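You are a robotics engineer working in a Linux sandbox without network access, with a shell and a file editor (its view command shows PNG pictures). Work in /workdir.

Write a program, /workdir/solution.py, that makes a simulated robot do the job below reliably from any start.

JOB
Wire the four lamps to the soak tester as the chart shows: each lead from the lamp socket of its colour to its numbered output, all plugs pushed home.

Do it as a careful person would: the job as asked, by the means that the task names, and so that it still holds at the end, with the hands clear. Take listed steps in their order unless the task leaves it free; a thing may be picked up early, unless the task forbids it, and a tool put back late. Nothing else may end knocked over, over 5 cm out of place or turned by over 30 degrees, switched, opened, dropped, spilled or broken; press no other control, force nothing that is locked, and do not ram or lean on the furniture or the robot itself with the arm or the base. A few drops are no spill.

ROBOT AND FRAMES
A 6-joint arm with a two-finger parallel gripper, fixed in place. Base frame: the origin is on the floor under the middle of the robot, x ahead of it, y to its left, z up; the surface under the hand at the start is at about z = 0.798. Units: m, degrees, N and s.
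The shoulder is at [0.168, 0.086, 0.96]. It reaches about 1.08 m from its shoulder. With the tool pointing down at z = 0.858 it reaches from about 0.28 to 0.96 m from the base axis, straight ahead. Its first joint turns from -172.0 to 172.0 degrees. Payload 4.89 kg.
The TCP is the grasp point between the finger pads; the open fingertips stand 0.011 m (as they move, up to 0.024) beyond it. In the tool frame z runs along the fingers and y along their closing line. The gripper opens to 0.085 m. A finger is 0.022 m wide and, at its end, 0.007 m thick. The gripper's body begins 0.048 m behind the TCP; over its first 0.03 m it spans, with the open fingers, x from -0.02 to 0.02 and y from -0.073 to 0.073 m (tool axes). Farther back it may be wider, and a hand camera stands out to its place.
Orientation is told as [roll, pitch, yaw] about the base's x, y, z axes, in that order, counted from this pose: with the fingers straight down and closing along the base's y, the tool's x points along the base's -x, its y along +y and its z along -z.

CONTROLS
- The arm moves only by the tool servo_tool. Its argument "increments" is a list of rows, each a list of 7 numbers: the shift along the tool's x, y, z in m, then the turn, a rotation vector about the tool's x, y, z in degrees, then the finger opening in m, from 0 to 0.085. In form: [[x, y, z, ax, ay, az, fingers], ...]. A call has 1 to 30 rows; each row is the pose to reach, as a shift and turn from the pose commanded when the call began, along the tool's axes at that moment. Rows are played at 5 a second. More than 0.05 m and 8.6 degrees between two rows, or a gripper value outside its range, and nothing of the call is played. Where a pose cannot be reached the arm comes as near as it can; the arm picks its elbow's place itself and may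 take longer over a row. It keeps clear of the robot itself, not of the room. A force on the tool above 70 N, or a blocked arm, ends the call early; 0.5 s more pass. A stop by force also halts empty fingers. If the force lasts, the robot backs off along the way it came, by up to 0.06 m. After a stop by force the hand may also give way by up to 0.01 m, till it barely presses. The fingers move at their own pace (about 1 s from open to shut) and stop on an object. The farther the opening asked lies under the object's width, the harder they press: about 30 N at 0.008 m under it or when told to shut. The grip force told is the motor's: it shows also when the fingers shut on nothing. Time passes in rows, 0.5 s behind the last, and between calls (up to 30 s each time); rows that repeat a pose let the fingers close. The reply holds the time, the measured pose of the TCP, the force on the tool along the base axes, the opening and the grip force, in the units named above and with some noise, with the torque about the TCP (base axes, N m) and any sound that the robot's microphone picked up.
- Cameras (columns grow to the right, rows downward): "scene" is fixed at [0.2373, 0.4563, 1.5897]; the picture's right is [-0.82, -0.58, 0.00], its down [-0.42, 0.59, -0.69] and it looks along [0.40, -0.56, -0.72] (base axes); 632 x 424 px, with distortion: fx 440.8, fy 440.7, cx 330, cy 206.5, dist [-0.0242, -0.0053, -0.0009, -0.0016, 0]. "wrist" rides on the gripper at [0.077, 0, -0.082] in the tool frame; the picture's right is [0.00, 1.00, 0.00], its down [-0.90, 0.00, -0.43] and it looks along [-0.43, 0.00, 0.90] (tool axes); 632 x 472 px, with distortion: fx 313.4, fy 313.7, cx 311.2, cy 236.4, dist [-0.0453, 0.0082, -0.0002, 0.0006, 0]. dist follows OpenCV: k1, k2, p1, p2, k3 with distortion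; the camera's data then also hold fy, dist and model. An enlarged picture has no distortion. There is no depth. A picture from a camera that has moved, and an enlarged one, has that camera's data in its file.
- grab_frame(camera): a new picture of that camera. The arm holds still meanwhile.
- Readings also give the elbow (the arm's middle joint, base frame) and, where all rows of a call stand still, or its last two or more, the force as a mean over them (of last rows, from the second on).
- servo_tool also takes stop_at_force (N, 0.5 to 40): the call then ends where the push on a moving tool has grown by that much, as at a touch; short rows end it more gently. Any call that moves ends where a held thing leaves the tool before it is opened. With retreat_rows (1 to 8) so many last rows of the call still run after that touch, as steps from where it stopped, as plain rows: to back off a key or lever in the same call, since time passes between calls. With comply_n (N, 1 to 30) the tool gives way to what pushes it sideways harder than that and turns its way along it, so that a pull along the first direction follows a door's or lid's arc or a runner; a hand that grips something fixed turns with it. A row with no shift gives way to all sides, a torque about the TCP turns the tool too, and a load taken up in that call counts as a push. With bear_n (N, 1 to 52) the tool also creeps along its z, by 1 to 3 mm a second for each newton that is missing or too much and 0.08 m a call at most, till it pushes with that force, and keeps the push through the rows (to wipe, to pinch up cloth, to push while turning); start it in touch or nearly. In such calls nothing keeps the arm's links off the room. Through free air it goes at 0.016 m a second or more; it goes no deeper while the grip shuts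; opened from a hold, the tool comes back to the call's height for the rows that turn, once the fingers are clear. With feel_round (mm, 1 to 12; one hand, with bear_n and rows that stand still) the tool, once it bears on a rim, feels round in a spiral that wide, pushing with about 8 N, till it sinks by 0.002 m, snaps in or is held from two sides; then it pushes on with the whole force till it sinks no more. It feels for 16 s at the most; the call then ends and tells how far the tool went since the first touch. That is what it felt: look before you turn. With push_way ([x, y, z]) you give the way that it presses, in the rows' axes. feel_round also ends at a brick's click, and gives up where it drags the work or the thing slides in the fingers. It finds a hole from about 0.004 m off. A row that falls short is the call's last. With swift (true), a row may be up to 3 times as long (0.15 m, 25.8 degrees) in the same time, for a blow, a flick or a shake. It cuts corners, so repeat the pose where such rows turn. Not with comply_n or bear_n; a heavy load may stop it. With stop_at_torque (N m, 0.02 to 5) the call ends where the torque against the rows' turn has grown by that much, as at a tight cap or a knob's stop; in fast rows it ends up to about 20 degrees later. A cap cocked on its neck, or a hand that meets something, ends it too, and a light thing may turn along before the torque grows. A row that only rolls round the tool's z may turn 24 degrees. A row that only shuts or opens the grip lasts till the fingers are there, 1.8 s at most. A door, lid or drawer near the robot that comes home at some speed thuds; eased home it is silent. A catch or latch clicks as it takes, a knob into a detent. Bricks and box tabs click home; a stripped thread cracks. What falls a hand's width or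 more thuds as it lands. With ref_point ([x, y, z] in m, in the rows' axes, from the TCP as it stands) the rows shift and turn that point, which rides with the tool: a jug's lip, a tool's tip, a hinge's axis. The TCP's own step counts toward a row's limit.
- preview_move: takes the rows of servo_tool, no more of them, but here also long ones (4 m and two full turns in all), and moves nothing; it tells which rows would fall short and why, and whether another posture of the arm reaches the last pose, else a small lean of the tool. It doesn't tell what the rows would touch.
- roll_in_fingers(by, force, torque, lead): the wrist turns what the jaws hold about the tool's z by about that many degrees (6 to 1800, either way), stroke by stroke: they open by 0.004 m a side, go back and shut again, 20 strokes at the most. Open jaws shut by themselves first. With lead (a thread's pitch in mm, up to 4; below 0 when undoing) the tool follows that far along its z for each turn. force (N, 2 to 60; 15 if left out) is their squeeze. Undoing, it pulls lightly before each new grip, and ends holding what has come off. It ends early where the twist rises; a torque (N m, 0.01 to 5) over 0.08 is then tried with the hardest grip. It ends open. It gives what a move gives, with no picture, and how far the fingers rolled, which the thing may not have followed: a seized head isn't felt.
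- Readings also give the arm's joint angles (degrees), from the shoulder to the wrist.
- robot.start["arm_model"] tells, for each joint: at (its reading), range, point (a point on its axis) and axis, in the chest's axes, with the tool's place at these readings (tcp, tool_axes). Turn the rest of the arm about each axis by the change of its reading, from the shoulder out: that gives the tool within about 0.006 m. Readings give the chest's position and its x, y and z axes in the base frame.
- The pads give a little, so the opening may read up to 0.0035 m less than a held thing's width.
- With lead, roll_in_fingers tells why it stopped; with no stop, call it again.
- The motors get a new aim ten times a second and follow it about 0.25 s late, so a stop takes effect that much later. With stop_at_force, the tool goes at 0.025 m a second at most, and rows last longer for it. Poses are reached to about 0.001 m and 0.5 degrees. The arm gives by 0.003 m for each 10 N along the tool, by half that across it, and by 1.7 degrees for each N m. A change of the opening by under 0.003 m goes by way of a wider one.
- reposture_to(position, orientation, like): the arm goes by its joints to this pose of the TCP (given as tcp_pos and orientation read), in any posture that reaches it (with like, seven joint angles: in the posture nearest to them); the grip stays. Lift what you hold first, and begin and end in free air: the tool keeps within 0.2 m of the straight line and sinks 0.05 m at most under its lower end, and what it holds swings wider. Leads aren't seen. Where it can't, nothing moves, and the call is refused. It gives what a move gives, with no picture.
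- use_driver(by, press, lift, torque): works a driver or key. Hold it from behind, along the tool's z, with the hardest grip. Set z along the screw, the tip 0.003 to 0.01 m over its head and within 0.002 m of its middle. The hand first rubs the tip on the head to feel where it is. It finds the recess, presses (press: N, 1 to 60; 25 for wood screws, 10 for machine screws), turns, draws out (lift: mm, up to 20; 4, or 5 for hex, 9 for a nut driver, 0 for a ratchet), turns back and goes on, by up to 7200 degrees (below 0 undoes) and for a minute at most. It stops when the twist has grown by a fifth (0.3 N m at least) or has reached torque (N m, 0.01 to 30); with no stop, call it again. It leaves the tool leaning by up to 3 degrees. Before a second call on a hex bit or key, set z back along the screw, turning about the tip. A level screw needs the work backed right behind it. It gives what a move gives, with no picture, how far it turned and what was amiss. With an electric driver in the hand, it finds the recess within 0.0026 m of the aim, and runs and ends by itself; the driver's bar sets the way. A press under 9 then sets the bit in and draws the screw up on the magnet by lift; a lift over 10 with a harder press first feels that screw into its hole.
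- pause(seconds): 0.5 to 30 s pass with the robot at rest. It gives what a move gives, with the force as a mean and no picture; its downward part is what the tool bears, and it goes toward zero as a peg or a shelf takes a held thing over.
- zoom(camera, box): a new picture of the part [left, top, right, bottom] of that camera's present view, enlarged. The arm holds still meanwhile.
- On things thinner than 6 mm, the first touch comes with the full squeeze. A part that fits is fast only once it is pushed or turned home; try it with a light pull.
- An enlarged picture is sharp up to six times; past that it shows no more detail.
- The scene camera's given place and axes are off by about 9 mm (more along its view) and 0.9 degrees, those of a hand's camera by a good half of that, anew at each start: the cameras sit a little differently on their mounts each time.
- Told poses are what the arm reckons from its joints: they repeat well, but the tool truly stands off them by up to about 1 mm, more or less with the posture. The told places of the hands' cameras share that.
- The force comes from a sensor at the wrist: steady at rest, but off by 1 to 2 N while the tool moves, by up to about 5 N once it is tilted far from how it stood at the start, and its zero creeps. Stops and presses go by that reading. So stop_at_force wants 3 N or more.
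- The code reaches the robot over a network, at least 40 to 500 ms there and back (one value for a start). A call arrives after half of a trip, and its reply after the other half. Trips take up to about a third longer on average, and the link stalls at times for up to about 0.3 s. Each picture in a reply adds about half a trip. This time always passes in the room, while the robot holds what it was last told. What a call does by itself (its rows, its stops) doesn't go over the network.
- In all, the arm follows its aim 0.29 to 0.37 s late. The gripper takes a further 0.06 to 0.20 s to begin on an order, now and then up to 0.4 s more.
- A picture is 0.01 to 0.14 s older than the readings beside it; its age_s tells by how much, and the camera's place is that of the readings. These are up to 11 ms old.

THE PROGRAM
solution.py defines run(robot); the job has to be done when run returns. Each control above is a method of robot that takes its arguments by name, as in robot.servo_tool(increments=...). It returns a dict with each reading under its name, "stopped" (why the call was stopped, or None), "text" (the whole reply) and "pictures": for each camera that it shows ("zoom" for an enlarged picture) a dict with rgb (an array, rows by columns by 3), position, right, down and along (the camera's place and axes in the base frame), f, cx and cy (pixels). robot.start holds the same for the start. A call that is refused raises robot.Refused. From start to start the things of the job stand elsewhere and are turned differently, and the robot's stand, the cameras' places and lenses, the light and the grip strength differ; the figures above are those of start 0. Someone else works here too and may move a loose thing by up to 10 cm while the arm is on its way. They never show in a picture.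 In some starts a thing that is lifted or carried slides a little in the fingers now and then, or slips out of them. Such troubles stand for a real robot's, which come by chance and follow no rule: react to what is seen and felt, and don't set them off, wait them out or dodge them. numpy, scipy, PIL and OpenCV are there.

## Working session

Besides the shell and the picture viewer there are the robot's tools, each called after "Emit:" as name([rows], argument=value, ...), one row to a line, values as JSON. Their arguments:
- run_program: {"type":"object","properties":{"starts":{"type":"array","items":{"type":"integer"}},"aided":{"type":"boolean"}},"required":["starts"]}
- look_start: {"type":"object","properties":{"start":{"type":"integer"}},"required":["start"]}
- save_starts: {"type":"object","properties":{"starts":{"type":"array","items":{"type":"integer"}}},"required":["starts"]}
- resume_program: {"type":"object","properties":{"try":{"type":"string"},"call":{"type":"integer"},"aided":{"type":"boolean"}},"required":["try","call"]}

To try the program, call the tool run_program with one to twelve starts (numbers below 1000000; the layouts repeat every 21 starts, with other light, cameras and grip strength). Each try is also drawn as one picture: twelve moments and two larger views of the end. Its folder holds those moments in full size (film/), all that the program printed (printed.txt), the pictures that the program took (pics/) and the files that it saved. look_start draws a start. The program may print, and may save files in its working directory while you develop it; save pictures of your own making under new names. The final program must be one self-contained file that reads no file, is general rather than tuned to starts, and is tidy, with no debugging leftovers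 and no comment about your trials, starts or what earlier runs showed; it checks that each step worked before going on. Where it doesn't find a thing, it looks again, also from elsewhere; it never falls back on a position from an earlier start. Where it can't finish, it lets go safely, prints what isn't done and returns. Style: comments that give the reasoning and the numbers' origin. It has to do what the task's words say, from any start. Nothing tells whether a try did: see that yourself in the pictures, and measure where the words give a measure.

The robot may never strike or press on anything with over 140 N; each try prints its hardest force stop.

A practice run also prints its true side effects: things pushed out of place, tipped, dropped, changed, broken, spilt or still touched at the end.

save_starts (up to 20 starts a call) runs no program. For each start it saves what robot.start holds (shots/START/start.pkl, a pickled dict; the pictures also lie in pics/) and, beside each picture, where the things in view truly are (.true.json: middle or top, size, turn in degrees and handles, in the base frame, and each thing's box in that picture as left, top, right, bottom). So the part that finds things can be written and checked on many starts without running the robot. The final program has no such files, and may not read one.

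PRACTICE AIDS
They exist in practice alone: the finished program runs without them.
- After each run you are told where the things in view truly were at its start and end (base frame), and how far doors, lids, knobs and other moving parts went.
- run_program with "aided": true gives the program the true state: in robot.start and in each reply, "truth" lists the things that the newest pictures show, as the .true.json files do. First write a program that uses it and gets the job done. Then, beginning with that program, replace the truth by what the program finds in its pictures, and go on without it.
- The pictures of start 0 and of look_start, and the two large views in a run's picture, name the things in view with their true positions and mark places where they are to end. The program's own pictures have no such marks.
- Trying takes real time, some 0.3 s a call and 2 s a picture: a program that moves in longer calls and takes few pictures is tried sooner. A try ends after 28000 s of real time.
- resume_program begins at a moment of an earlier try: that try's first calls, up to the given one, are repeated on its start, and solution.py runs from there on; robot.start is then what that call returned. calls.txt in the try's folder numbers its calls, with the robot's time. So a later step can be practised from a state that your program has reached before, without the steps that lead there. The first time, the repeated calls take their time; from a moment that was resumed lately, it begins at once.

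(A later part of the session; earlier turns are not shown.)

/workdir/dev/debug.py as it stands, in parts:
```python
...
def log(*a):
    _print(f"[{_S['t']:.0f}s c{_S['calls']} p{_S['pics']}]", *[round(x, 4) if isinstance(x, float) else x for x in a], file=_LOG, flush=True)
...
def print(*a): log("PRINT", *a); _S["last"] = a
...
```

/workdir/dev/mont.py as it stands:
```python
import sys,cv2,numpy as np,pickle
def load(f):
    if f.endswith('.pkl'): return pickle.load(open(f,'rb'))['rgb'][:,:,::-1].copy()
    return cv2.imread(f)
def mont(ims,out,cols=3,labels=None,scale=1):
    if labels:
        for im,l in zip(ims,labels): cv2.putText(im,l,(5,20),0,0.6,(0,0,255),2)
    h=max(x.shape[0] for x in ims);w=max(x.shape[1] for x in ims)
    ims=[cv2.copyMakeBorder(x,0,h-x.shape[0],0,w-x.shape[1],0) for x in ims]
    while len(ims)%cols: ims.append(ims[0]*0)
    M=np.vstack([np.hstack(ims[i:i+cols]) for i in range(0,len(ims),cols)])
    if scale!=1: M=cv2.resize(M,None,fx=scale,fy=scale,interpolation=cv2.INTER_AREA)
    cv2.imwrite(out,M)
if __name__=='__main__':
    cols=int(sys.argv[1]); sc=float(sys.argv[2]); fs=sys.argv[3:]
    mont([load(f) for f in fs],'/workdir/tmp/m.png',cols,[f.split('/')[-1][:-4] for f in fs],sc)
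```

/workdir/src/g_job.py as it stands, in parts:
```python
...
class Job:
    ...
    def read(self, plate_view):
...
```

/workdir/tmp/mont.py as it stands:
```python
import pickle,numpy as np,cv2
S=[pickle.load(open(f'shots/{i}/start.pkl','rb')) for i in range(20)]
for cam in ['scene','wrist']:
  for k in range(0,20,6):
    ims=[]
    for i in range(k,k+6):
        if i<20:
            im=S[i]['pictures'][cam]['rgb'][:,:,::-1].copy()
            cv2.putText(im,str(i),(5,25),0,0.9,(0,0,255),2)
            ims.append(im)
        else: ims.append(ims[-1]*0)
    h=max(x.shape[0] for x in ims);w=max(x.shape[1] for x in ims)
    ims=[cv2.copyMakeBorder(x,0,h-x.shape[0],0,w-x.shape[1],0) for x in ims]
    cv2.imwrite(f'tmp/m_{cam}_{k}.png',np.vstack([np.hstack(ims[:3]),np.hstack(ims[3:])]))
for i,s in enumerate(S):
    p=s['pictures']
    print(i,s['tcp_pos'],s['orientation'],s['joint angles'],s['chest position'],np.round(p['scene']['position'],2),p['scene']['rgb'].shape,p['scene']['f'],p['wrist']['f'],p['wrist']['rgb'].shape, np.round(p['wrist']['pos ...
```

Emit:
run_program(starts=[0,1,2,4,5,6,7,8,9,12,14,18], aided=true)

```text
start 0: the program ran to its end; ended at 484 s after 144 calls; force stops 0; side effects: sk blue lead0 a is still touched; picture: runs/017_start0/film.png
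truly, at the start (base frame, m): orange test lead middle [0.624, 0.036, 0.743]; orange plug middle [0.477, 0.023, 0.747], turned -79.0 degrees; orange plug middle [0.77, 0.027, 0.747], turned -95.0 degrees; blue test lead middle [0.605, -0.558, 0.743]; blue plug middle [0.458, -0.551, 0.747], turned -93.0 degrees; orange test lead middle [0.532, 0.064, 0.743]; orange plug middle [0.388, 0.059, 0.747], turned -87.0 degrees; orange plug middle [0.676, 0.067, 0.747], turned -89.0 degrees; blue test lead middle [0.663, -0.628, 0.743]; blue plug middle [0.52, -0.609, 0.747], turned -97.0 degrees; blue plug middle [0.806, -0.644, 0.747], turned -95.0 degrees; orange test lead middle [0.54, 0.122, 0.743]; orange plug middle [0.394, 0.115, 0.747], turned -88.0 degrees; orange plug middle [0.687, 0.127, 0.747], turned -88.0 degrees; blue test lead middle [0.571, -0.627, 0.745]; blue plug middle [0.426, -0.644, 0.747], turned -88.0 degrees
truly, at the end (base frame, m): orange test lead middle [0.624, 0.036, 0.743]; orange plug middle [0.477, 0.023, 0.747], turned -79.0 degrees; orange plug middle [0.77, 0.027, 0.747], turned -95.0 degrees; blue test lead middle [0.613, -0.377, 0.823]; blue plug middle [0.675, -0.348, 0.831], turned -159.0 degrees; blue plug middle [0.499, -0.318, 0.814], turned 45.0 degrees; orange test lead middle [0.532, 0.064, 0.743]; orange plug middle [0.388, 0.059, 0.747], turned -87.0 degrees; orange plug middle [0.676, 0.067, 0.747], turned -89.0 degrees; blue test lead middle [0.656, -0.631, 0.743]; blue plug middle [0.512, -0.631, 0.748], turned -86.0 degrees; blue plug middle [0.799, -0.643, 0.748], turned -96.0 degrees; orange test lead middle [0.54, 0.122, 0.743]; orange plug middle [0.394, 0.115, 0.747], turned -88.0 degrees; orange plug middle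 [0.687, 0.127, 0.747], turned -88.0 degrees; blue test lead middle [0.571, -0.628, 0.745]

start 1: the program ran to its end; ended at 479 s after 144 calls; force stops 0; side effects: sk blue lead0 b is still touched; picture: runs/017_start1/film.png
truly, at the start (base frame, m): orange test lead middle [0.6, 0.188, 0.743]; orange plug middle [0.453, 0.196, 0.747], turned -93.0 degrees; orange plug middle [0.746, 0.179, 0.747], turned -93.0 degrees; blue test lead middle [0.58, -0.406, 0.743]; blue plug middle [0.434, -0.402, 0.747], turned -91.0 degrees; blue plug middle [0.727, -0.408, 0.747], turned -91.0 degrees; orange test lead middle [0.716, 0.26, 0.743]; orange plug middle [0.573, 0.251, 0.747], turned -88.0 degrees; orange plug middle [0.859, 0.271, 0.747], turned -87.0 degrees; blue test lead middle [0.713, -0.445, 0.743]; blue plug middle [0.57, -0.443, 0.748], turned -93.0 degrees; blue plug middle [0.857, -0.436, 0.748], turned -84.0 degrees; orange test lead middle [0.624, 0.305, 0.744]; orange plug middle [0.49, 0.365, 0.747], turned -114.0 degrees; orange plug middle [0.755, 0.238, 0.748], turned -118.0 degrees; blue test lead middle [0.637, -0.472, 0.743]
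truly, at the end (base frame, m): orange test lead middle [0.6, 0.188, 0.743]; orange plug middle [0.453, 0.196, 0.747], turned -93.0 degrees; blue test lead middle [0.666, -0.19, 0.819]; blue plug middle [0.554, -0.113, 0.804], turned -81.0 degrees; blue plug middle [0.725, -0.199, 0.83], turned 39.0 degrees; orange test lead middle [0.716, 0.26, 0.743]; orange plug middle [0.573, 0.251, 0.747], turned -88.0 degrees; blue test lead middle [0.713, -0.445, 0.743]; blue plug middle [0.57, -0.443, 0.748], turned -93.0 degrees; blue plug middle [0.857, -0.436, 0.748], turned -84.0 degrees; orange test lead middle [0.624, 0.305, 0.744]; orange plug middle [0.49, 0.365, 0.747], turned -114.0 degrees; blue test lead middle [0.638, -0.476, 0.743]; blue plug middle [0.492, -0.49, 0.747], turned -91.0 degrees; blue plug middle [0.784, -0.459, 0.747], turned -84.0 degrees; orange test lead middle [0.708, 0.324, 0.743]

start 2: the program ran to its end; ended at 469 s after 144 calls; force stops 0; side effects: sk blue lead0 a is still touched; picture: runs/017_start2/film.png
truly, at the start (base frame, m): orange test lead middle [0.526, 0.175, 0.743]; orange plug middle [0.379, 0.182, 0.747], turned -92.0 degrees; orange plug middle [0.673, 0.173, 0.747], turned -90.0 degrees; blue test lead middle [0.634, -0.42, 0.743]; orange test lead middle [0.602, 0.204, 0.743]; orange plug middle [0.462, 0.236, 0.747], turned -103.0 degrees; orange plug middle [0.742, 0.172, 0.747], turned -105.0 degrees; blue test lead middle [0.625, -0.472, 0.743]; blue plug middle [0.483, -0.457, 0.747], turned -96.0 degrees; blue plug middle [0.768, -0.486, 0.747], turned -96.0 degrees; orange test lead middle [0.532, 0.253, 0.743]; orange plug middle [0.386, 0.239, 0.747], turned -85.0 degrees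; orange plug middle [0.678, 0.265, 0.747], turned -85.0 degrees; blue test lead middle [0.553, -0.484, 0.743]; blue plug middle [0.406, -0.471, 0.747], turned -95.0 degrees; blue plug middle [0.699, -0.494, 0.747], turned -94.0 degrees
truly, at the end (base frame, m): orange test lead middle [0.526, 0.175, 0.743]; orange plug middle [0.379, 0.182, 0.747], turned -92.0 degrees; orange plug middle [0.673, 0.173, 0.747], turned -90.0 degrees; blue test lead middle [0.616, -0.179, 0.824]; blue plug middle [0.675, -0.14, 0.832], turned -158.0 degrees; blue plug middle [0.49, -0.157, 0.814], turned 69.0 degrees; orange test lead middle [0.602, 0.204, 0.743]; orange plug middle [0.462, 0.236, 0.747], turned -103.0 degrees; orange plug middle [0.742, 0.172, 0.747], turned -105.0 degrees; blue test lead middle [0.624, -0.475, 0.743]; blue plug middle [0.482, -0.461, 0.748], turned -98.0 degrees; blue plug middle [0.768, -0.487, 0.748], turned -96.0 degrees; orange test lead middle [0.532, 0.253, 0.743]; orange plug middle [0.386, 0.239, 0.747], turned -85.0 degrees; orange plug middle [0.678, 0.265, 0.747], turned -85.0 degrees; blue test lead middle [0.553, -0.484, 0.743]

start 4: the program ran to its end; ended at 92 s after 33 calls; force stops 0; side effects: none; picture: runs/017_start4/film.png
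truly, at the start (base frame, m): orange test lead middle [0.49, 0.128, 0.743]; orange plug middle [0.343, 0.128, 0.747], turned -89.0 degrees; orange plug middle [0.637, 0.13, 0.747], turned -87.0 degrees; blue test lead middle [0.578, -0.465, 0.743]; blue plug middle [0.432, -0.478, 0.747], turned -85.0 degrees; blue plug middle [0.725, -0.451, 0.747], turned -85.0 degrees; orange test lead middle [0.606, 0.139, 0.743]; orange plug middle [0.463, 0.151, 0.747], turned -94.0 degrees; orange plug middle [0.749, 0.127, 0.747], turned -95.0 degrees; blue test lead middle [0.495, -0.488, 0.743]; blue plug middle [0.352, -0.496, 0.747], turned -86.0 degrees; blue plug middle [0.639, -0.478, 0.747], turned -86.0 degrees; orange test lead middle [0.551, 0.193, 0.743]; orange plug middle [0.405, 0.213, 0.747], turned -98.0 degrees; orange plug middle [0.696, 0.172, 0.747], turned -98.0 degrees; blue test lead middle [0.55, -0.555, 0.743]
truly, at the end (base frame, m): orange test lead middle [0.49, 0.128, 0.743]; orange plug middle [0.343, 0.128, 0.747], turned -89.0 degrees; blue test lead middle [0.578, -0.465, 0.743]; blue plug middle [0.432, -0.478, 0.747], turned -85.0 degrees; blue plug middle [0.725, -0.451, 0.747], turned -85.0 degrees; orange test lead middle [0.606, 0.139, 0.743]; orange plug middle [0.463, 0.151, 0.747], turned -94.0 degrees; blue test lead middle [0.577, -0.084, 0.796]; blue plug middle [0.581, -0.024, 0.76], turned 170.0 degrees; blue plug middle [0.499, -0.171, 0.764], turned 133.0 degrees; orange test lead middle [0.551, 0.193, 0.743]; orange plug middle [0.405, 0.213, 0.747], turned -98.0 degrees; orange plug middle [0.696, 0.172, 0.747], turned -98.0 degrees; blue test lead middle [0.549, -0.559, 0.743]; blue plug middle [0.402, -0.557,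 0.748], turned -93.0 degrees; blue plug middle [0.695, -0.557, 0.748], turned -90.0 degrees

start 5: the program ran to its end; ended at 474 s after 144 calls; force stops 0; side effects: sk blue lead0 a is still touched; picture: runs/017_start5/film.png
truly, at the start (base frame, m): orange test lead middle [0.658, 0.092, 0.743]; orange plug middle [0.511, 0.086, 0.747], turned -88.0 degrees; orange plug middle [0.804, 0.096, 0.747], turned -88.0 degrees; blue test lead middle [0.64, -0.514, 0.743]; blue plug middle [0.494, -0.51, 0.747], turned -91.0 degrees; blue plug middle [0.787, -0.517, 0.747], turned -91.0 degrees; orange test lead middle [0.724, 0.127, 0.743]; orange plug middle [0.581, 0.132, 0.747], turned -92.0 degrees; orange plug middle [0.868, 0.122, 0.747], turned -92.0 degrees; blue test lead middle [0.657, -0.551, 0.743]; blue plug middle [0.513, -0.55, 0.747], turned -90.0 degrees; blue plug middle [0.801, -0.55, 0.747], turned -90.0 degrees; orange test lead middle [0.696, 0.178, 0.743]; orange plug middle [0.549, 0.167, 0.747], turned -86.0 degrees; orange plug middle [0.842, 0.188, 0.747], turned -86.0 degrees; blue test lead middle [0.733, -0.626, 0.743]
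truly, at the end (base frame, m): orange test lead middle [0.658, 0.092, 0.743]; blue test lead middle [0.734, -0.281, 0.826]; blue plug middle [0.775, -0.238, 0.83], turned -158.0 degrees; blue plug middle [0.619, -0.253, 0.814], turned 54.0 degrees; orange plug middle [0.868, 0.122, 0.747], turned -92.0 degrees; blue test lead middle [0.656, -0.555, 0.743]; blue plug middle [0.513, -0.552, 0.748], turned -95.0 degrees; blue plug middle [0.8, -0.551, 0.748], turned -89.0 degrees; orange plug middle [0.842, 0.188, 0.747], turned -86.0 degrees; blue test lead middle [0.733, -0.626, 0.743]; blue plug middle [0.586, -0.622, 0.747], turned -91.0 degrees; blue plug middle [0.879, -0.629, 0.747], turned -91.0 degrees; blue test lead middle [0.637, -0.669, 0.743]; blue plug middle [0.493, -0.674, 0.747], turned -88.0 degrees; blue plug middle [0.78, -0.663, 0.747], turned -88.0 degrees; wiring chart middle [1.009, -0.162, 0.873], turned -84.0 degrees

start 6: the program ran to its end; ended at 465 s after 144 calls; force stops 0; side effects: sk blue lead0 a is still touched; picture: runs/017_start6/film.png
truly, at the start (base frame, m): orange test lead middle [0.665, 0.234, 0.743]; orange plug middle [0.518, 0.23, 0.747], turned -89.0 degrees; orange plug middle [0.812, 0.237, 0.747], turned -89.0 degrees; blue test lead middle [0.676, -0.365, 0.743]; blue plug middle [0.53, -0.365, 0.747], turned -90.0 degrees; blue plug middle [0.823, -0.363, 0.747], turned -90.0 degrees; orange test lead middle [0.757, 0.269, 0.743]; orange plug middle [0.617, 0.3, 0.747], turned -102.0 degrees; orange plug middle [0.897, 0.238, 0.747], turned -103.0 degrees; blue test lead middle [0.692, -0.401, 0.743]; blue plug middle [0.548, -0.403, 0.747], turned -89.0 degrees; blue plug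 middle [0.836, -0.397, 0.747], turned -89.0 degrees; orange test lead middle [0.662, 0.312, 0.743]; orange plug middle [0.516, 0.319, 0.747], turned -93.0 degrees; orange plug middle [0.809, 0.303, 0.747], turned -93.0 degrees; blue test lead middle [0.742, -0.466, 0.743]
truly, at the end (base frame, m): orange test lead middle [0.665, 0.234, 0.743]; orange plug middle [0.518, 0.23, 0.747], turned -89.0 degrees; orange plug middle [0.812, 0.237, 0.747], turned -89.0 degrees; blue test lead middle [0.729, -0.069, 0.815]; blue plug middle [0.775, -0.088, 0.831], turned -157.0 degrees; blue plug middle [0.658, 0.03, 0.766], turned 176.0 degrees; orange test lead middle [0.757, 0.269, 0.743]; orange plug middle [0.617, 0.3, 0.747], turned -102.0 degrees; orange plug middle [0.897, 0.238, 0.747], turned -103.0 degrees; blue test lead middle [0.691, -0.406, 0.743]; orange test lead middle [0.662, 0.312, 0.743]; orange plug middle [0.516, 0.319, 0.747], turned -93.0 degrees; orange plug middle [0.809, 0.303, 0.747], turned -93.0 degrees; blue test lead middle [0.742, -0.466, 0.743]; blue plug middle [0.596, -0.457, 0.747], turned -93.0 degrees; blue plug middle [0.889, -0.473, 0.747], turned -93.0 degrees

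start 7: the program ran to its end; ended at 453 s after 144 calls; force stops 0; side effects: sk blue lead0 a is still touched; picture: runs/017_start7/film.png
truly, at the start (base frame, m): orange test lead middle [0.618, 0.202, 0.743]; orange plug middle [0.473, 0.179, 0.747], turned -81.0 degrees; orange plug middle [0.763, 0.228, 0.747], turned -80.0 degrees; blue test lead middle [0.647, -0.418, 0.743]; blue plug middle [0.501, -0.404, 0.747], turned -95.0 degrees; blue plug middle [0.793, -0.431, 0.747], turned -95.0 degrees; orange test lead middle [0.662, 0.203, 0.744]; orange plug middle [0.525, 0.246, 0.747], turned -110.0 degrees; orange plug middle [0.803, 0.173, 0.747], turned -100.0 degrees; blue test lead middle [0.555, -0.44, 0.743]; blue plug middle [0.411, -0.44, 0.747], turned -89.0 degrees; blue plug middle [0.698, -0.437, 0.747], turned -89.0 degrees; orange test lead middle [0.53, 0.226, 0.743]; orange plug middle [0.392, 0.177, 0.747], turned -71.0 degrees; orange plug middle [0.669, 0.275, 0.747], turned -71.0 degrees; blue test lead middle [0.538, -0.502, 0.743]
truly, at the end (base frame, m): orange test lead middle [0.618, 0.202, 0.743]; orange plug middle [0.473, 0.179, 0.747], turned -81.0 degrees; orange plug middle [0.763, 0.228, 0.747], turned -80.0 degrees; blue test lead middle [0.627, -0.188, 0.82]; blue plug middle [0.673, -0.199, 0.83], turned -159.0 degrees; orange test lead middle [0.662, 0.203, 0.744]; orange plug middle [0.525, 0.246, 0.747], turned -110.0 degrees; orange plug middle [0.803, 0.173, 0.747], turned -100.0 degrees; blue test lead middle [0.554, -0.443, 0.743]; blue plug middle [0.698, -0.439, 0.748], turned -87.0 degrees; orange test lead middle [0.53, 0.226, 0.743]; orange plug middle [0.392, 0.177, 0.747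], turned -71.0 degrees; orange plug middle [0.669, 0.275, 0.747], turned -71.0 degrees; blue test lead middle [0.538, -0.502, 0.743]; blue plug middle [0.685, -0.502, 0.747], turned -90.0 degrees; orange test lead middle [0.645, 0.333, 0.743]

start 8: the program ran to its end; ended at 456 s after 144 calls; force stops 0; side effects: sk blue lead1 a is still touched; picture: runs/017_start8/film.png
truly, at the start (base frame, m): orange test lead middle [0.641, 0.111, 0.743]; orange plug middle [0.494, 0.104, 0.747], turned -88.0 degrees; orange plug middle [0.787, 0.117, 0.747], turned -89.0 degrees; blue test lead middle [0.679, -0.491, 0.743]; blue plug middle [0.533, -0.499, 0.747], turned -87.0 degrees; blue plug middle [0.826, -0.483, 0.747], turned -87.0 degrees; orange test lead middle [0.564, 0.113, 0.745]; orange plug middle [0.422, 0.13, 0.747], turned -93.0 degrees; orange plug middle [0.698, 0.066, 0.747], turned -114.0 degrees; blue test lead middle [0.604, -0.547, 0.743]; blue plug middle [0.463, -0.551, 0.747], turned -77.0 degrees; blue plug middle [0.736, -0.595, 0.747], turned -121.0 degrees; orange test lead middle [0.658, 0.204, 0.743]; orange plug middle [0.516, 0.17, 0.747], turned -82.0 degrees; orange plug middle [0.8, 0.243, 0.747], turned -76.0 degrees; blue test lead middle [0.538, -0.589, 0.743]
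truly, at the end (base frame, m): orange test lead middle [0.641, 0.111, 0.743]; orange plug middle [0.494, 0.104, 0.747], turned -88.0 degrees; orange plug middle [0.787, 0.117, 0.747], turned -89.0 degrees; blue test lead middle [0.679, -0.491, 0.743]; blue plug middle [0.533, -0.499, 0.747], turned -87.0 degrees; orange test lead middle [0.564, 0.113, 0.745]; orange plug middle [0.422, 0.13, 0.747], turned -93.0 degrees; orange plug middle [0.698, 0.066, 0.747], turned -114.0 degrees; blue test lead middle [0.629, -0.228, 0.821]; blue plug middle [0.675, -0.241, 0.83], turned -142.0 degrees; blue plug middle [0.529, -0.149, 0.814], turned -125.0 degrees; orange test lead middle [0.658, 0.204, 0.743]; orange plug middle [0.516, 0.17, 0.747], turned -82.0 degrees; orange plug middle [0.8, 0.243, 0.747], turned -76.0 degrees; blue test lead middle [0.538, -0.589, 0.743]; blue plug middle [0.684, -0.604, 0.747], turned -96.0 degrees

start 9: the program ran to its end; ended at 504 s after 144 calls; force stops 0; side effects: sk blue lead0 a is still touched; picture: runs/017_start9/film.png
truly, at the start (base frame, m): orange test lead middle [0.558, -0.279, 0.743]; orange plug middle [0.455, -0.175, 0.747], turned -136.0 degrees; orange plug middle [0.66, -0.385, 0.747], turned -136.0 degrees; blue test lead middle [0.133, -0.709, 0.743]; blue plug middle [0.026, -0.609, 0.747], turned -133.0 degrees; blue plug middle [0.241, -0.809, 0.747], turned -133.0 degrees; orange test lead middle [0.589, -0.254, 0.743]; orange plug middle [0.491, -0.149, 0.747], turned -137.0 degrees; orange plug middle [0.689, -0.358, 0.747], turned -137.0 degrees; blue test lead middle [0.179, -0.797, 0.743]; blue plug middle [0.082, -0.69, 0.747], turned -137.0 degrees; blue plug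 middle [0.277, -0.902, 0.747], turned -137.0 degrees; orange test lead middle [0.708, -0.315, 0.743]; orange plug middle [0.613, -0.202, 0.747], turned -140.0 degrees; orange plug middle [0.801, -0.428, 0.747], turned -140.0 degrees; blue test lead middle [0.105, -0.795, 0.743]
truly, at the end (base frame, m): orange test lead middle [0.558, -0.279, 0.743]; orange plug middle [0.455, -0.175, 0.747], turned -136.0 degrees; orange plug middle [0.66, -0.385, 0.747], turned -136.0 degrees; blue test lead middle [0.325, -0.637, 0.825]; blue plug middle [0.372, -0.654, 0.831], turned 157.0 degrees; orange test lead middle [0.589, -0.254, 0.743]; orange plug middle [0.491, -0.149, 0.747], turned -137.0 degrees; orange plug middle [0.689, -0.358, 0.747], turned -137.0 degrees; blue test lead middle [0.176, -0.798, 0.743]; blue plug middle [0.275, -0.902, 0.748], turned -137.0 degrees; orange test lead middle [0.708, -0.315, 0.743]; orange plug middle [0.613, -0.202, 0.747], turned -140.0 degrees; orange plug middle [0.801, -0.428, 0.747], turned -140.0 degrees; blue test lead middle [0.105, -0.795, 0.743]; blue plug middle [0.211, -0.896, 0.747], turned -133.0 degrees; orange test lead middle [0.652, -0.211, 0.743]

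start 12: the program ran to its end; ended at 458 s after 144 calls; force stops 0; side effects: sk blue lead0 a is still touched; picture: runs/017_start12/film.png
truly, at the start (base frame, m): orange test lead middle [0.634, 0.15, 0.743]; orange plug middle [0.489, 0.126, 0.747], turned -81.0 degrees; orange plug middle [0.779, 0.173, 0.747], turned -81.0 degrees; blue test lead middle [0.654, -0.458, 0.743]; blue plug middle [0.509, -0.444, 0.747], turned -100.0 degrees; blue plug middle [0.8, -0.465, 0.747], turned -95.0 degrees; orange test lead middle [0.53, 0.163, 0.743]; orange plug middle [0.387, 0.147, 0.747], turned -83.0 degrees; orange plug middle [0.673, 0.181, 0.747], turned -83.0 degrees; blue test lead middle [0.534, -0.486, 0.743]; blue plug middle [0.392, -0.467, 0.748], turned -99.0 degrees; blue plug middle [0.677, -0.503, 0.748], turned -97.0 degrees; orange test lead middle [0.537, 0.228, 0.743]; orange plug middle [0.391, 0.217, 0.747], turned -86.0 degrees; orange plug middle [0.684, 0.237, 0.747], turned -86.0 degrees; blue test lead middle [0.613, -0.534, 0.743]
truly, at the end (base frame, m): orange test lead middle [0.634, 0.15, 0.743]; orange plug middle [0.489, 0.126, 0.747], turned -81.0 degrees; orange plug middle [0.779, 0.173, 0.747], turned -81.0 degrees; blue test lead middle [0.614, -0.283, 0.825]; blue plug middle [0.675, -0.25, 0.83], turned -158.0 degrees; orange test lead middle [0.53, 0.163, 0.743]; orange plug middle [0.673, 0.181, 0.747], turned -83.0 degrees; blue test lead middle [0.528, -0.49, 0.743]; blue plug middle [0.387, -0.465, 0.748], turned -100.0 degrees; blue plug middle [0.67, -0.512, 0.748], turned -99.0 degrees; orange test lead middle [0.537, 0.228, 0.743]; orange plug middle [0.391, 0.217, 0.747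], turned -86.0 degrees; orange plug middle [0.684, 0.237, 0.747], turned -86.0 degrees; blue test lead middle [0.613, -0.534, 0.743]; blue plug middle [0.467, -0.543, 0.747], turned -86.0 degrees; blue plug middle [0.76, -0.523, 0.747], turned -86.0 degrees

start 14: the program ran to its end; ended at 458 s after 144 calls; force stops 0; side effects: sk blue lead1 a is still touched; picture: runs/017_start14/film.png
truly, at the start (base frame, m): orange test lead middle [0.582, 0.193, 0.743]; orange plug middle [0.436, 0.179, 0.747], turned -85.0 degrees; orange plug middle [0.728, 0.206, 0.747], turned -85.0 degrees; blue test lead middle [0.514, -0.396, 0.743]; blue plug middle [0.368, -0.396, 0.747], turned -90.0 degrees; blue plug middle [0.661, -0.395, 0.747], turned -90.0 degrees; orange test lead middle [0.596, 0.254, 0.743]; orange plug middle [0.454, 0.232, 0.747], turned -81.0 degrees; orange plug middle [0.738, 0.277, 0.747], turned -81.0 degrees; blue test lead middle [0.503, -0.448, 0.743]; blue plug middle [0.36, -0.443, 0.747], turned -92.0 degrees; blue plug middle [0.647, -0.451, 0.747], turned -92.0 degrees; orange test lead middle [0.501, 0.291, 0.743]; orange plug middle [0.354, 0.291, 0.747], turned -90.0 degrees; orange plug middle [0.647, 0.291, 0.747], turned -90.0 degrees; blue test lead middle [0.624, -0.525, 0.743]
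truly, at the end (base frame, m): orange test lead middle [0.582, 0.193, 0.743]; orange plug middle [0.436, 0.179, 0.747], turned -85.0 degrees; orange plug middle [0.728, 0.206, 0.747], turned -85.0 degrees; blue test lead middle [0.514, -0.396, 0.743]; blue plug middle [0.368, -0.396, 0.747], turned -90.0 degrees; orange test lead middle [0.596, 0.254, 0.743]; orange plug middle [0.454, 0.232, 0.747], turned -81.0 degrees; orange plug middle [0.738, 0.277, 0.747], turned -81.0 degrees; blue test lead middle [0.584, -0.175, 0.823]; blue plug middle [0.627, -0.141, 0.829], turned -159.0 degrees; blue plug middle [0.466, -0.152, 0.814], turned -94.0 degrees; orange test lead middle [0.501, 0.291, 0.743]; orange plug middle [0.354, 0.291, 0.747], turned -90.0 degrees; orange plug middle [0.647, 0.291, 0.747], turned -90.0 degrees; blue test lead middle [0.619, -0.531, 0.743]; blue plug middle [0.478, -0.49, 0.748], turned -104.0 degrees

start 18: the program ran to its end; ended at 463 s after 144 calls; force stops 0; side effects: sk blue lead0 a is still touched; picture: runs/017_start18/film.png
truly, at the start (base frame, m): orange test lead middle [0.68, 0.158, 0.743]; orange plug middle [0.536, 0.131, 0.747], turned -80.0 degrees; orange plug middle [0.824, 0.183, 0.747], turned -80.0 degrees; blue test lead middle [0.629, -0.477, 0.743]; blue plug middle [0.484, -0.459, 0.747], turned -97.0 degrees; blue plug middle [0.775, -0.494, 0.747], turned -97.0 degrees; orange test lead middle [0.593, 0.155, 0.745]; orange plug middle [0.449, 0.158, 0.747], turned -91.0 degrees; orange plug middle [0.735, 0.136, 0.747], turned -99.0 degrees; blue test lead middle [0.533, -0.506, 0.743]; blue plug middle [0.389, -0.501, 0.747], turned -92.0 degrees; blue plug middle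 [0.677, -0.509, 0.747], turned -92.0 degrees; orange test lead middle [0.603, 0.213, 0.743]; orange plug middle [0.458, 0.236, 0.747], turned -99.0 degrees; orange plug middle [0.747, 0.188, 0.747], turned -99.0 degrees; blue test lead middle [0.575, -0.556, 0.743]
truly, at the end (base frame, m): orange test lead middle [0.68, 0.158, 0.743]; orange plug middle [0.536, 0.131, 0.747], turned -80.0 degrees; orange plug middle [0.824, 0.183, 0.747], turned -80.0 degrees; blue test lead middle [0.617, -0.187, 0.819]; blue plug middle [0.674, -0.189, 0.831], turned -159.0 degrees; orange test lead middle [0.593, 0.155, 0.745]; orange plug middle [0.449, 0.158, 0.747], turned -91.0 degrees; orange plug middle [0.735, 0.136, 0.747], turned -99.0 degrees; blue test lead middle [0.531, -0.509, 0.743]; blue plug middle [0.388, -0.502, 0.748], turned -92.0 degrees; blue plug middle [0.675, -0.511, 0.748], turned -88.0 degrees; orange test lead middle [0.603, 0.213, 0.743]; orange plug middle [0.458, 0.236, 0.747], turned -99.0 degrees; orange plug middle [0.747, 0.188, 0.747], turned -99.0 degrees; blue test lead middle [0.575, -0.556, 0.743]; blue plug middle [0.428, -0.555, 0.747], turned -90.0 degrees
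```

```bash
cd /workdir && cat > tmp/a12.py <<'E'
exec(open('/workdir/dev/lib.py').read())
import collections
rows=collections.defaultdict(list)
for f in glob.glob('/workdir/runs/'+sys.argv[1]+'_*/log.txt'):
    for l in open(f):
        if 'SAMPLE' in l:
            d=eval(l.split('SAMPLE')[1]); rows[(d['k'],d['T'],d['x'],d['rho'])].append(d)
for key in sorted(rows):
    s=''
    for d in rows[key]:
        if not d['free']: s+=' ?'; continue
        c,h,t=d['free'][0]; s+=' %s(%d,%d,%d h%d t%d)'%('F' if d['n']==0 else '',c[0]*1e3,(c[1]-d['ty'])*1e3,c[2]*1e3,h,t)
    print(key,s)
E
python3 tmp/a12.py 017; tail -5 runs/017_start4/log.txt | cut -c1-250
```

```text
(0, 12, -0.12, 0.175)  (-87,37,-32 h127 t59) (-104,-11,18 h159 t90) (-113,8,19 h160 t90) (-89,5,19 h148 t90)
(0, 12, -0.12, 0.19)  (-108,7,19 h151 t90)
(0, 12, -0.12, 0.205)  (-110,0,19 h159 t90) (-90,-3,18 h170 t91) (-114,32,8 h178 t80) (-77,-4,19 h146 t90)
(0, 12, -0.1, 0.175)  (-110,-6,19 h166 t90) F(-102,32,9 h0 t81) (-85,-1,19 h139 t93) (-77,-8,19 h144 t90) (-80,-6,19 h176 t94)
(0, 12, -0.1, 0.19)  (-90,32,8 h108 t81) (-99,31,9 h113 t81) (-94,32,12 h152 t83) (-96,4,19 h177 t94)
(0, 12, -0.1, 0.205)  (-82,-11,18 h140 t91) (-103,7,19 h155 t90)
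(0, 12, -0.08, 0.175)  (-48,-15,17 h46 t101) F(-111,31,9 h2 t79) (-51,-1,19 h109 t99) (-63,33,-30 h96 t55)
(0, 12, -0.08, 0.19)  (-65,33,9 h142 t90) (-85,0,19 h132 t93) (-81,6,19 h125 t91) (-75,-10,20 h109 t98)
(0, 12, -0.08, 0.205)  (-73,6,18 h125 t92) (-91,6,19 h143 t90) (-39,8,-25 h156 t36) (-73,13,19 h162 t94)
(0, 13, -0.12, 0.175)  (-87,-14,17 h144 t90) (-104,5,19 h159 t91) (-72,-33,-37 h174 t90) (-118,-10,19 h170 t90) (-106,6,19 h53 t90) (-103,-5,19 h164 t90)
(0, 13, -0.12, 0.19)  (-95,-11,19 h143 t90) (-53,-25,-36 h138 t82) (-101,-6,18 h150 t91) (-92,12,19 h130 t93) (-90,-38,9 h169 t81) (-109,-2,19 h149 t90)
(0, 13, -0.12, 0.205)  (-93,1,18 h143 t91) (-94,4,19 h28 t94) (-87,0,20 h177 t96)
(0, 13, -0.1, 0.175)  (-85,-28,-36 h28 t90) (-95,82,8 h99 t80) (-96,81,9 h73 t79) (-90,82,9 h8 t80) (-95,7,19 h132 t92)
(0, 13, -0.1, 0.19)  (-77,-9,19 h135 t90) (-75,-8,18 h136 t91) (-108,6,19 h155 t90) (-107,22,19 h161 t90)
(0, 13, -0.1, 0.205)  F(-113,-39,9 h167 t81) (-77,-3,18 h151 t90) (-80,-1,18 h127 t92) (-98,9,18 h148 t90) (-101,-2,19 h148 t90)
(0, 13, -0.08, 0.175)  (-79,-3,19 h131 t93) (-94,31,19 h44 t93)
(0, 13, -0.08, 0.19)  (-79,0,19 h136 t90) (-95,12,19 h161 t92)
(0, 13, -0.08, 0.205)  (-80,-25,-37 h167 t90) (-88,7,19 h140 t90) (-67,5,20 h30 t95)
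(1, 12, -0.12, 0.175)  (-91,-9,19 h150 t92) (-100,-13,18 h122 t92) (-101,-15,19 h161 t95)
(1, 12, -0.12, 0.19)  (-112,-38,9 h0 t81) (-94,0,18 h147 t91) (-76,-15,18 h154 t95) (-93,-28,16 h173 t100) (-88,-29,-31 h125 t58) (-86,-14,19 h126 t97)
(1, 12, -0.12, 0.205)  (-90,-20,18 h113 t93) (-65,-36,9 h142 t90) (-53,-35,10 h136 t90)
(1, 12, -0.1, 0.175)  (-97,0,18 h167 t92) (-93,-13,19 h126 t95) (-57,-35,10 h134 t90)
(1, 12, -0.1, 0.19)  (-89,-7,19 h130 t91)
(1, 12, -0.1, 0.205)  (-47,-35,9 h152 t96)
(1, 12, -0.08, 0.175)  (-34,53,-28 h85 t47) (-81,1,19 h132 t91)
(1, 12, -0.08, 0.19)  F(-46,-50,-31 h21 t56) (-81,11,19 h148 t94) F(-53,-34,10 h149 t96) (-61,-32,9 h154 t94) (-72,-3,19 h132 t90) (-76,-32,10 h133 t95) (-66,0,19 h150 t94) (-48,-35,9 h154 t96)
(1, 12, -0.08, 0.205)  (-30,28,7 h124 t95) (-66,-2,18 h140 t92) F(-43,-37,9 h146 t97) (-70,3,19 h143 t90) (-71,4,19 h135 t90) (-39,-4,-30 h89 t54) F(-32,-9,-28 h41 t49)
(1, 13, -0.12, 0.175)  (-95,-24,19 h135 t90) (-86,32,11 h25 t82) (-81,33,9 h133 t80) (-95,-13,19 h160 t92)
(1, 13, -0.12, 0.19)  (-90,31,10 h40 t80) (-84,31,9 h135 t79) (-83,-13,19 h161 t95)
(1, 13, -0.12, 0.205)  (-104,-19,19 h146 t90) (-86,-10,19 h155 t93) (-74,-19,18 h18 t94) (-82,31,9 h138 t80) (-89,-10,19 h154 t92)
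(1, 13, -0.1, 0.175)  (-81,31,9 h124 t79) (-90,31,9 h140 t82)
(1, 13, -0.1, 0.19)  (-83,-4,19 h153 t93) (-74,-18,19 h127 t91)
(1, 13, -0.1, 0.205)  (-60,-19,19 h164 t95) (-85,-3,19 h152 t93) (-31,-28,6 h144 t92) (-68,-7,19 h142 t91)
(1, 13, -0.08, 0.175)  (-62,-8,18 h140 t92) (-87,32,8 h56 t79) (-72,29,10 h108 t43) (-81,12,18 h133 t90) (-62,-11,19 h142 t91)
(1, 13, -0.08, 0.19)  (-61,1,19 h33 t96) (-59,32,10 h134 t90)
(1, 13, -0.08, 0.205)  (-77,0,19 h128 t90) (-31,-19,6 h121 t91) (-71,-2,19 h147 t91) (-74,30,9 h135 t79) (-61,4,19 h147 t93)
(2, 12, -0.12, 0.175)  (-80,-36,19 h106 t92) (-40,7,-29 h101 t50) (-31,-12,6 h123 t94)
(2, 12, -0.12, 0.19)  (-69,-24,20 h148 t96)
(2, 12, -0.12, 0.205)  (-58,-48,18 h135 t92) (-67,-39,19 h131 t90) (-80,-35,19 h128 t92)
(2, 12, -0.1, 0.175)  (-34,2,-28 h89 t47) (-77,-27,18 h136 t91)
(2, 12, -0.1, 0.19)  (-65,-23,20 h138 t95) (-32,5,-29 h41 t49)
(2, 12, -0.1, 0.205)  (-39,6,-29 h96 t49) (-36,-55,-30 h84 t54) (-56,-39,19 h129 t91) (-66,-22,19 h144 t95) (-39,-64,-31 h126 t57)
(2, 12, -0.08, 0.175)  (-55,-32,18 h139 t95) (-58,-23,18 h138 t92) (-35,3,-28 h86 t47) (-62,-15,19 h115 t93) (-35,5,-27 h70 t46)
(2, 12, -0.08, 0.19)  (-56,-24,19 h135 t92) (-34,3,-29 h87 t48) F(-16,-38,8 h112 t90)
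(2, 12, -0.08, 0.205)  (-52,-27,19 h137 t95) (-38,-62,-31 h119 t57) (-30,-26,6 h107 t90)
(2, 13, -0.12, 0.175)  (-62,-34,14 h14 t89) (-80,-35,11 h137 t86) (-65,-36,12 h126 t84)
(2, 13, -0.12, 0.19)  (-72,-36,12 h170 t82) (-57,-36,11 h134 t90)
(2, 13, -0.12, 0.205)  (-76,-38,9 h147 t82) (-80,-35,11 h64 t83) (-82,-37,9 h32 t80) (-62,-36,11 h137 t90) (-53,-37,10 h136 t90)
(2, 13, -0.1, 0.175)  (-66,-34,14 h123 t89) (-56,-37,9 h133 t90) (-48,-44,-30 h60 t57) (-58,-37,10 h133 t90) (-40,-38,8 h137 t97) F(-6,10,9 h112 t97) (-37,-41,4 h131 t95)
(2, 13, -0.1, 0.19)  (-58,-37,9 h133 t90) (-47,-41,10 h128 t93) (-72,-34,12 h175 t85) (-60,-34,11 h137 t92) (-56,-36,10 h134 t90)
(2, 13, -0.1, 0.205)  F(-50,-40,11 h120 t52) (-49,-40,9 h129 t91) (-76,-27,17 h145 t100) (-67,-39,11 h118 t51)
(2, 13, -0.08, 0.175)  (-60,-34,14 h120 t89) (-56,-36,10 h135 t90) (-36,-42,3 h133 t96) (-60,-35,13 h123 t88) (-64,-34,11 h145 t96) (-46,-34,10 h142 t98)
(2, 13, -0.08, 0.19)  (-35,-42,3 h127 t94) (-58,-37,10 h134 t90) (-48,-51,-30 h70 t54)
(2, 13, -0.08, 0.205)  (-68,-33,9 h148 t94) F(-32,-61,-29 h129 t52) F(30,-117,-36 h87 t87) (-52,-37,12 h119 t26)
[88s c32 p12] SAMPLE {'n': 1, 'T': 13, 'x': -0.12, 'k': 1, 'rho': 0.175, 'ty': -0.034999999999999996, 'hang': [0.019, -0.051, -0.217], 'free': [([-0.086, -0.0025, 0.011], 25.707917063644576, 82)]}
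[92s c33 p12] STOP stopped in row 13: the held thing left the tool; the commanded pose is now the measured one
[92s c33 p12] SOUND heard: thud
[92s c33 p12] TROUBLE a move ended early: stopped in row 13: the held thing left the tool; the commanded pose is now the measured one
[92s c33 p12] END real 178
```

```bash
cd /workdir && grep -h -A8 "REACH" runs/015_start13/log.txt | cut -c1-260 | head -14; grep -h -A8 "REACH" runs/015_start1/log.txt | cut -c1-260 | head -10; grep -h "held:" runs/01[3-7]_start*/{log,printed}.txt 2>/dev/null | awk '{t=$NF; if (t>3.5||t<-3.5) print}' | cut -c1-90 | head -30; tail -3 runs/015_start1/calls.txt | cut -c1-200; cat tmp/t5.py
```

```text
[103s c46 p15] REACH time_s: 103.4
tcp_pos: [0.2733, 0.4163, 1.0939]
orientation: [23.4, -13.4, -23.1]
contact_force: [-0.3, -0.4, -0.1]
moment: [0.04, -0.05, 0.04]
width: 0.0149
finger_force: 27.0
joint angles: [48.6, -16.7, 0.0, 121.7, 131.5, 94.4, 67.9]
elbow: [-0.0259, -0.087, 1.3672]
--
[106s c48 p15] REACH time_s: 106.2
tcp_pos: [0.2733, 0.4163, 1.0938]
orientation: [23.4, -13.4, -23.6]
contact_force: [0.1, -0.3, 0.2]
[197s c96 p23] REACH time_s: 196.6
tcp_pos: [0.5768, 0.0455, 0.9734]
orientation: [89.2, -58.3, -134.5]
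contact_force: [1.8, 2.2, 3.8]
moment: [0.38, 0.34, -0.36]
width: 0.0276
finger_force: 0.0
joint angles: [12.9, 45.4, 0.0, 122.5, 257.1, 148.2, 32.4]
elbow: [0.353, 0.0749, 1.259]
[108s c55 p19] held: slide 0.3 depth 2.5 y 0.3 tilt 12.2
[204s c101 p32] held: slide 0.7 depth 1.4 y -1.1 tilt 14.5
[113s c55 p19] held: slide -2.1 depth 2.1 y -0.5 tilt 4.6
[118s c51 p15] held: slide -0.2 depth 1.1 y -0.2 tilt 4.7
[204s c92 p23] held: slide -0.4 depth 2.2 y 0.9 tilt 5.8
[699s c316 p70] held: slide -1.9 depth 7.7 y 1.1 tilt 15.7
[1115s c501 p107] held: slide -1.1 depth -1.0 y 1.0 tilt -4.6
[1237s c556 p119] held: slide -2.8 depth 0.6 y 1.3 tilt -11.0
[517s c235 p49] held: slide 5.2 depth -0.4 y 0.4 tilt -8.2
[718s c323 p67] held: slide -1.2 depth -0.4 y -0.1 tilt -3.6
[748s c339 p70] held: slide -0.3 depth 0.9 y 0.2 tilt 4.5
[860s c387 p80] held: slide -1.9 depth -0.6 y -0.2 tilt -3.7
[915s c410 p84] held: slide -1.9 depth 0.4 y 0.2 tilt -3.6
[969s c433 p88] held: slide -1.8 depth -0.3 y -0.3 tilt -6.5
[1000s c451 p92] held: slide -2.1 depth -1.2 y -0.1 tilt -12.9
[1002s c453 p93] held: slide -1.8 depth 1.6 y -0.1 tilt -3.8
[1320s c603 p119] held: slide -0.9 depth -1.6 y 0.5 tilt -4.6
[64s c26 p10] held: slide -1.2 depth 2.4 y 0.5 tilt 3.6
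[401s c169 p36] held: slide -0.7 depth -1.0 y 0.4 tilt -3.8
[721s c302 p62] held: slide -0.1 depth 1.2 y 0.3 tilt 3.8
[752s c318 p65] held: slide -1.1 depth -1.1 y 0.1 tilt -6.0
[845s c359 p74] held: slide 0.2 depth -0.7 y 0.5 tilt -4.4
[906s c384 p80] held: slide -0.2 depth 4.0 y 0.6 tilt 16.7
[1069s c458 p96] held: slide -0.3 depth -5.5 y 0.6 tilt -26.1
[1072s c460 p97] held: slide -5.3 depth 5.0 y 0.5 tilt -5.8
[1171s c502 p105] held: slide 5.6 depth -4.8 y 0.5 tilt -13.7
[1633s c731 p157] held: slide -0.4 depth 1.4 y 0.2 tilt 11.8
[1665s c747 p161] held: slide -2.1 depth 5.8 y 0.4 tilt 8.9
[138s c67 p18] held: slide -1.8 depth 0.9 y 0.4 tilt -3.9
[352s c168 p38] held: slide 1.0 depth -0.6 y 1.3 tilt 5.4
94 193.6 s servo_tool
95 195.0 s servo_tool
96 196.6 s servo_tool
exec(open('dev/lib.py').read())
F=L('tmp/F.pkl')
class Rb: pass
def setup(i):
    rb=Rb(); rb.start=L(f'shots/{i}/start.pkl'); a=Arm(rb)
    v=SV(i,'wrist'); f,n=find_fixture(v,.798)
    pose=F[i].copy()
    if f is not None and np.linalg.norm(f.pose[:2]-pose[:2])<.05: pose=f.pose.copy()
    pose[2]=0.7954; pose[3]=45*round(pose[3]/45); fx=Fixture(pose)
    b=Bench(a,fx,Chart(fx,[0.15,0,0]))
    pl={}
    for cam in ('scene','wrist'):
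        for t in json.load(open(f'shots/{i}/pics/000_{cam}.true.json'))['things']:
            if 'lead' in t['name']: lead=np.array(t['centre'])
            else:
                c=np.array(t['centre']); c[2]=0.7468; p=np.array([np.sin(np.radians(t['yaw'])),-np.cos(np.radians(t['yaw'])),0]); p*=np.sign(p@(c-lead))
                pl[tuple(c)]=(t['name'][0],Plug(c,p))
    return a,fx,b,sorted(pl.values(),key=lambda x:fx.local(x[1].centre)[1])
if __name__=='__main__':
  for i in range(20):
    a,fx,b,pl=setup(i); t=time.time()
    print('start',i,len(pl),'J1',fx.local(a.model.points[0]))
    for col in 'bo':
        for near in (1,0):
            out=[]
            for c,p in pl:
                if c!=col or (p.pin@fx.x<0)!=near: continue
                g=next(b.grips(p,12,[o for _,o in pl if o is not p]),None); l=fx.local(p.centre)
                out.append(f'({l[0]:+.2f},{l[1]:+.2f}) '+('--- ' if g is None else f'{g.cost:.1f} '))
            print('  ',col,'near' if near else 'far ',*out)
    g=Grip(Plug([0,0,0],[1,0,0]),UP)
    print('   axes',[None if (r:=b.plugging_axes(g.held,s)) is None else round(np.degrees(np.arctan2(r[:,2]@fx.y,r[:,2]@fx.x))) for s in range(16)],round(time.time()-t,1))
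```

```bash
cd /workdir && python3 - <<'E'
exec(open('dev/lib.py').read())
ims=[cv2.imread('runs/015_start1/'+'film/'+sorted(os.listdir('runs/015_start1/film'))[-1]), cv2.imread('runs/015_start13/film/'+sorted(os.listdir('runs/015_start13/film'))[-1])]
print(sorted(os.listdir('runs/015_start1/film')))
for s in (19,3,10,16): ims.append(cv2.imread(f'shots/{s}/pics/000_scene.png'))
mont(ims,'/workdir/tmp/m.png',3,['015/1 end','015/13 end','19','3','10','16'],0.85)
E
```

```text
['00_0s.png', '01_14s.png', '02_32s.png', '03_48s.png', '04_59s.png', '05_78s.png', '06_90s.png', '07_109s.png', '08_132s.png', '09_151s.png', '10_179s.png', '11_197s.png']
```

View /workdir/tmp/m.png

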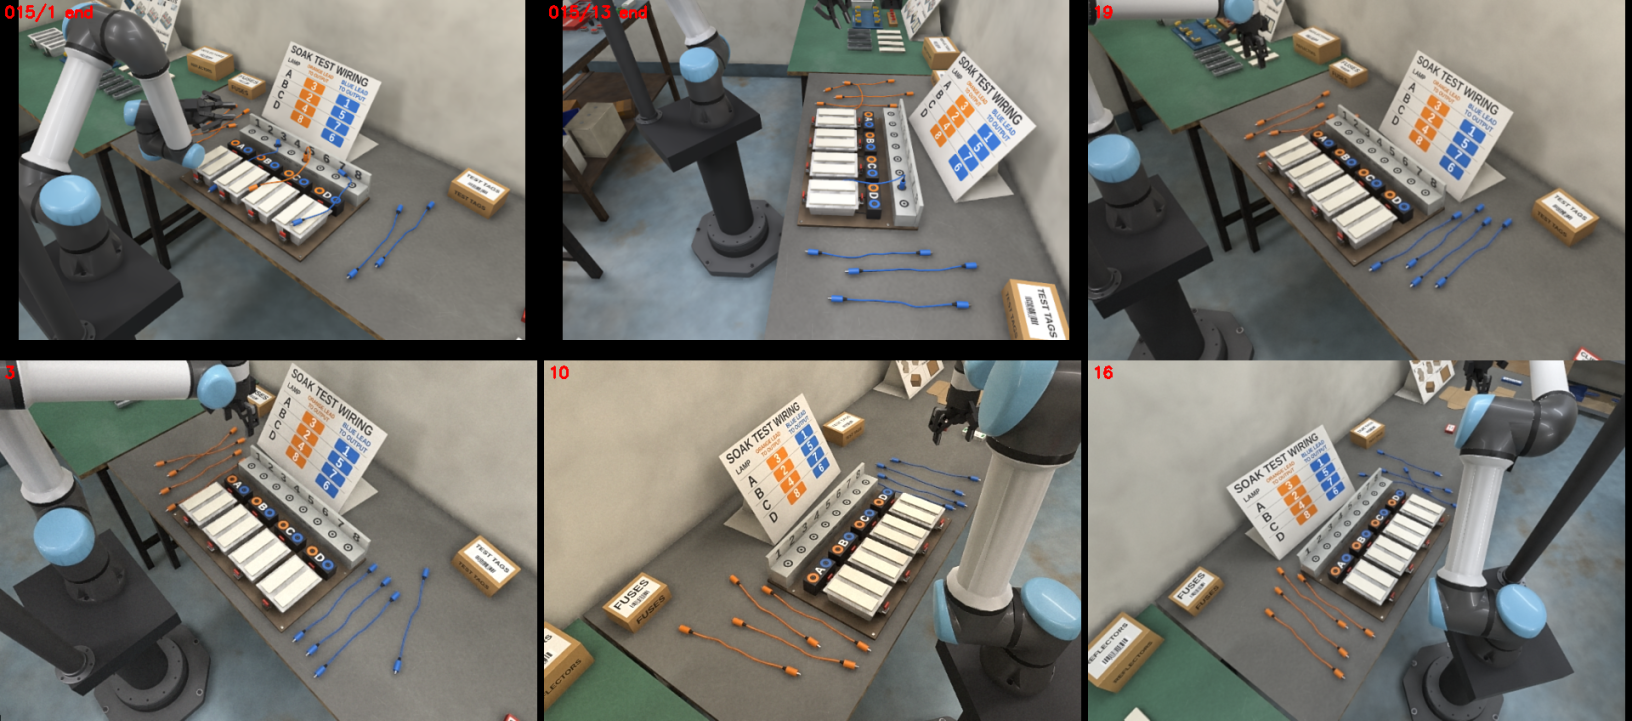

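```bash
cd /workdir && cat > solution.py <<'E'
import numpy as np
def run(robot):
    print(robot.start["text"][-700:])
    for rows in ([[0.04,0,0,0,0,0,0.0]], [[0,0.04,0,0,0,0,0.0]], [[0,0,-0.04,0,0,0,0.0]], [[-0.04,0,0,0,0,0,0.0],[-0.08,0,0,0,0,0,0.0]], [[0,-0.04,0,0,0,0,0.0]]):
        r = robot.preview_move(increments=rows)
        print(rows, {k: v for k, v in r.items() if k not in ("pictures",)})
E
python3 - <<'E'
import pickle,numpy as np
for i in range(20):
    s=pickle.load(open(f'/workdir/shots/{i}/start.pkl','rb'))
    print(i,np.round(s['pictures']['scene']['position'],2),np.round(s['arm_model']['point'][0],3), s['joint angles'])
E
```

```text
0 [0.24 0.46 1.59] [0.06 0.   0.  ] [-51.2, 10.8, 0.0, 92.2, 103.0, 90.0, -51.2]
1 [-0.19 -0.86  1.7 ] [0.06 0.   0.  ] [-18.4, -3.7, 0.0, 103.5, 99.8, 90.0, -18.5]
2 [0.06 0.64 1.45] [0.06 0.   0.  ] [-2.1, 2.5, 0.0, 104.0, 106.5, 90.0, -2.0]
3 [ 0.08 -0.68  1.71] [0.06 0.   0.  ] [-13.8, 1.9, 0.0, 105.9, 107.8, 90.0, -13.8]
4 [ 0.03 -0.76  1.62] [0.06 0.   0.  ] [-7.1, 0.5, 0.0, 104.5, 105.0, 90.1, -7.1]
5 [ 0.49 -0.85  1.67] [0.06 0.   0.  ] [-51.4, -6.3, 0.0, 113.2, 107.0, 90.0, -51.3]
6 [0.08 0.6  1.53] [0.06 0.   0.  ] [-47.6, -18.4, 0.0, 118.0, 99.5, 90.1, -47.7]
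7 [0.43 0.55 1.69] [0.06 0.   0.  ] [-61.1, 10.4, 0.0, 87.5, 97.8, 90.0, -61.1]
8 [0.17 0.51 1.55] [0.06 0.   0.  ] [-69.5, -3.0, 0.0, 100.7, 97.7, 90.0, -69.5]
9 [0.51 0.09 1.7 ] [0.06 0.   0.  ] [-94.0, 0.7, 0.0, 104.2, 104.9, 90.0, -93.9]
10 [-0.27  0.5   1.62] [0.06 0.   0.  ] [-18.9, 6.1, 0.0, 100.9, 107.0, 90.0, -18.9]
11 [0.15 0.32 1.64] [0.06 0.   0.  ] [-61.1, -7.4, 0.0, 99.5, 92.2, 90.0, -61.1]
12 [0.26 0.01 1.98] [0.06 0.   0.  ] [-26.4, -1.3, 0.0, 107.5, 106.2, 90.0, -26.4]
13 [ 1.09 -0.4   1.53] [0.06 0.   0.  ] [17.0, -7.1, 0.0, 103.7, 96.6, 90.0, 17.0]
14 [0.01 0.95 1.74] [0.06 0.   0.  ] [-50.2, 11.8, 0.0, 90.3, 102.2, 90.0, -50.2]
15 [0.32 0.7  1.93] [0.06 0.   0.  ] [-29.3, 8.0, 0.0, 88.3, 96.3, 90.0, -29.3]
16 [0.46 0.21 1.64] [0.06 0.   0.  ] [-114.0, 42.8, 0.0, 38.7, 81.5, 90.0, -113.9]
17 [-0.01 -0.67  1.54] [0.06 0.   0.  ] [1.9, 4.7, 0.0, 101.3, 106.0, 90.0, 2.0]
18 [-0.04  0.48  2.07] [0.06 0.   0.  ] [-56.9, -16.4, 0.0, 117.7, 101.4, 90.0, -57.0]
19 [-0.01 -1.08  1.75] [0.06 0.   0.  ] [2.4, 1.0, 0.0, 104.9, 105.9, 89.9, 2.4]
```

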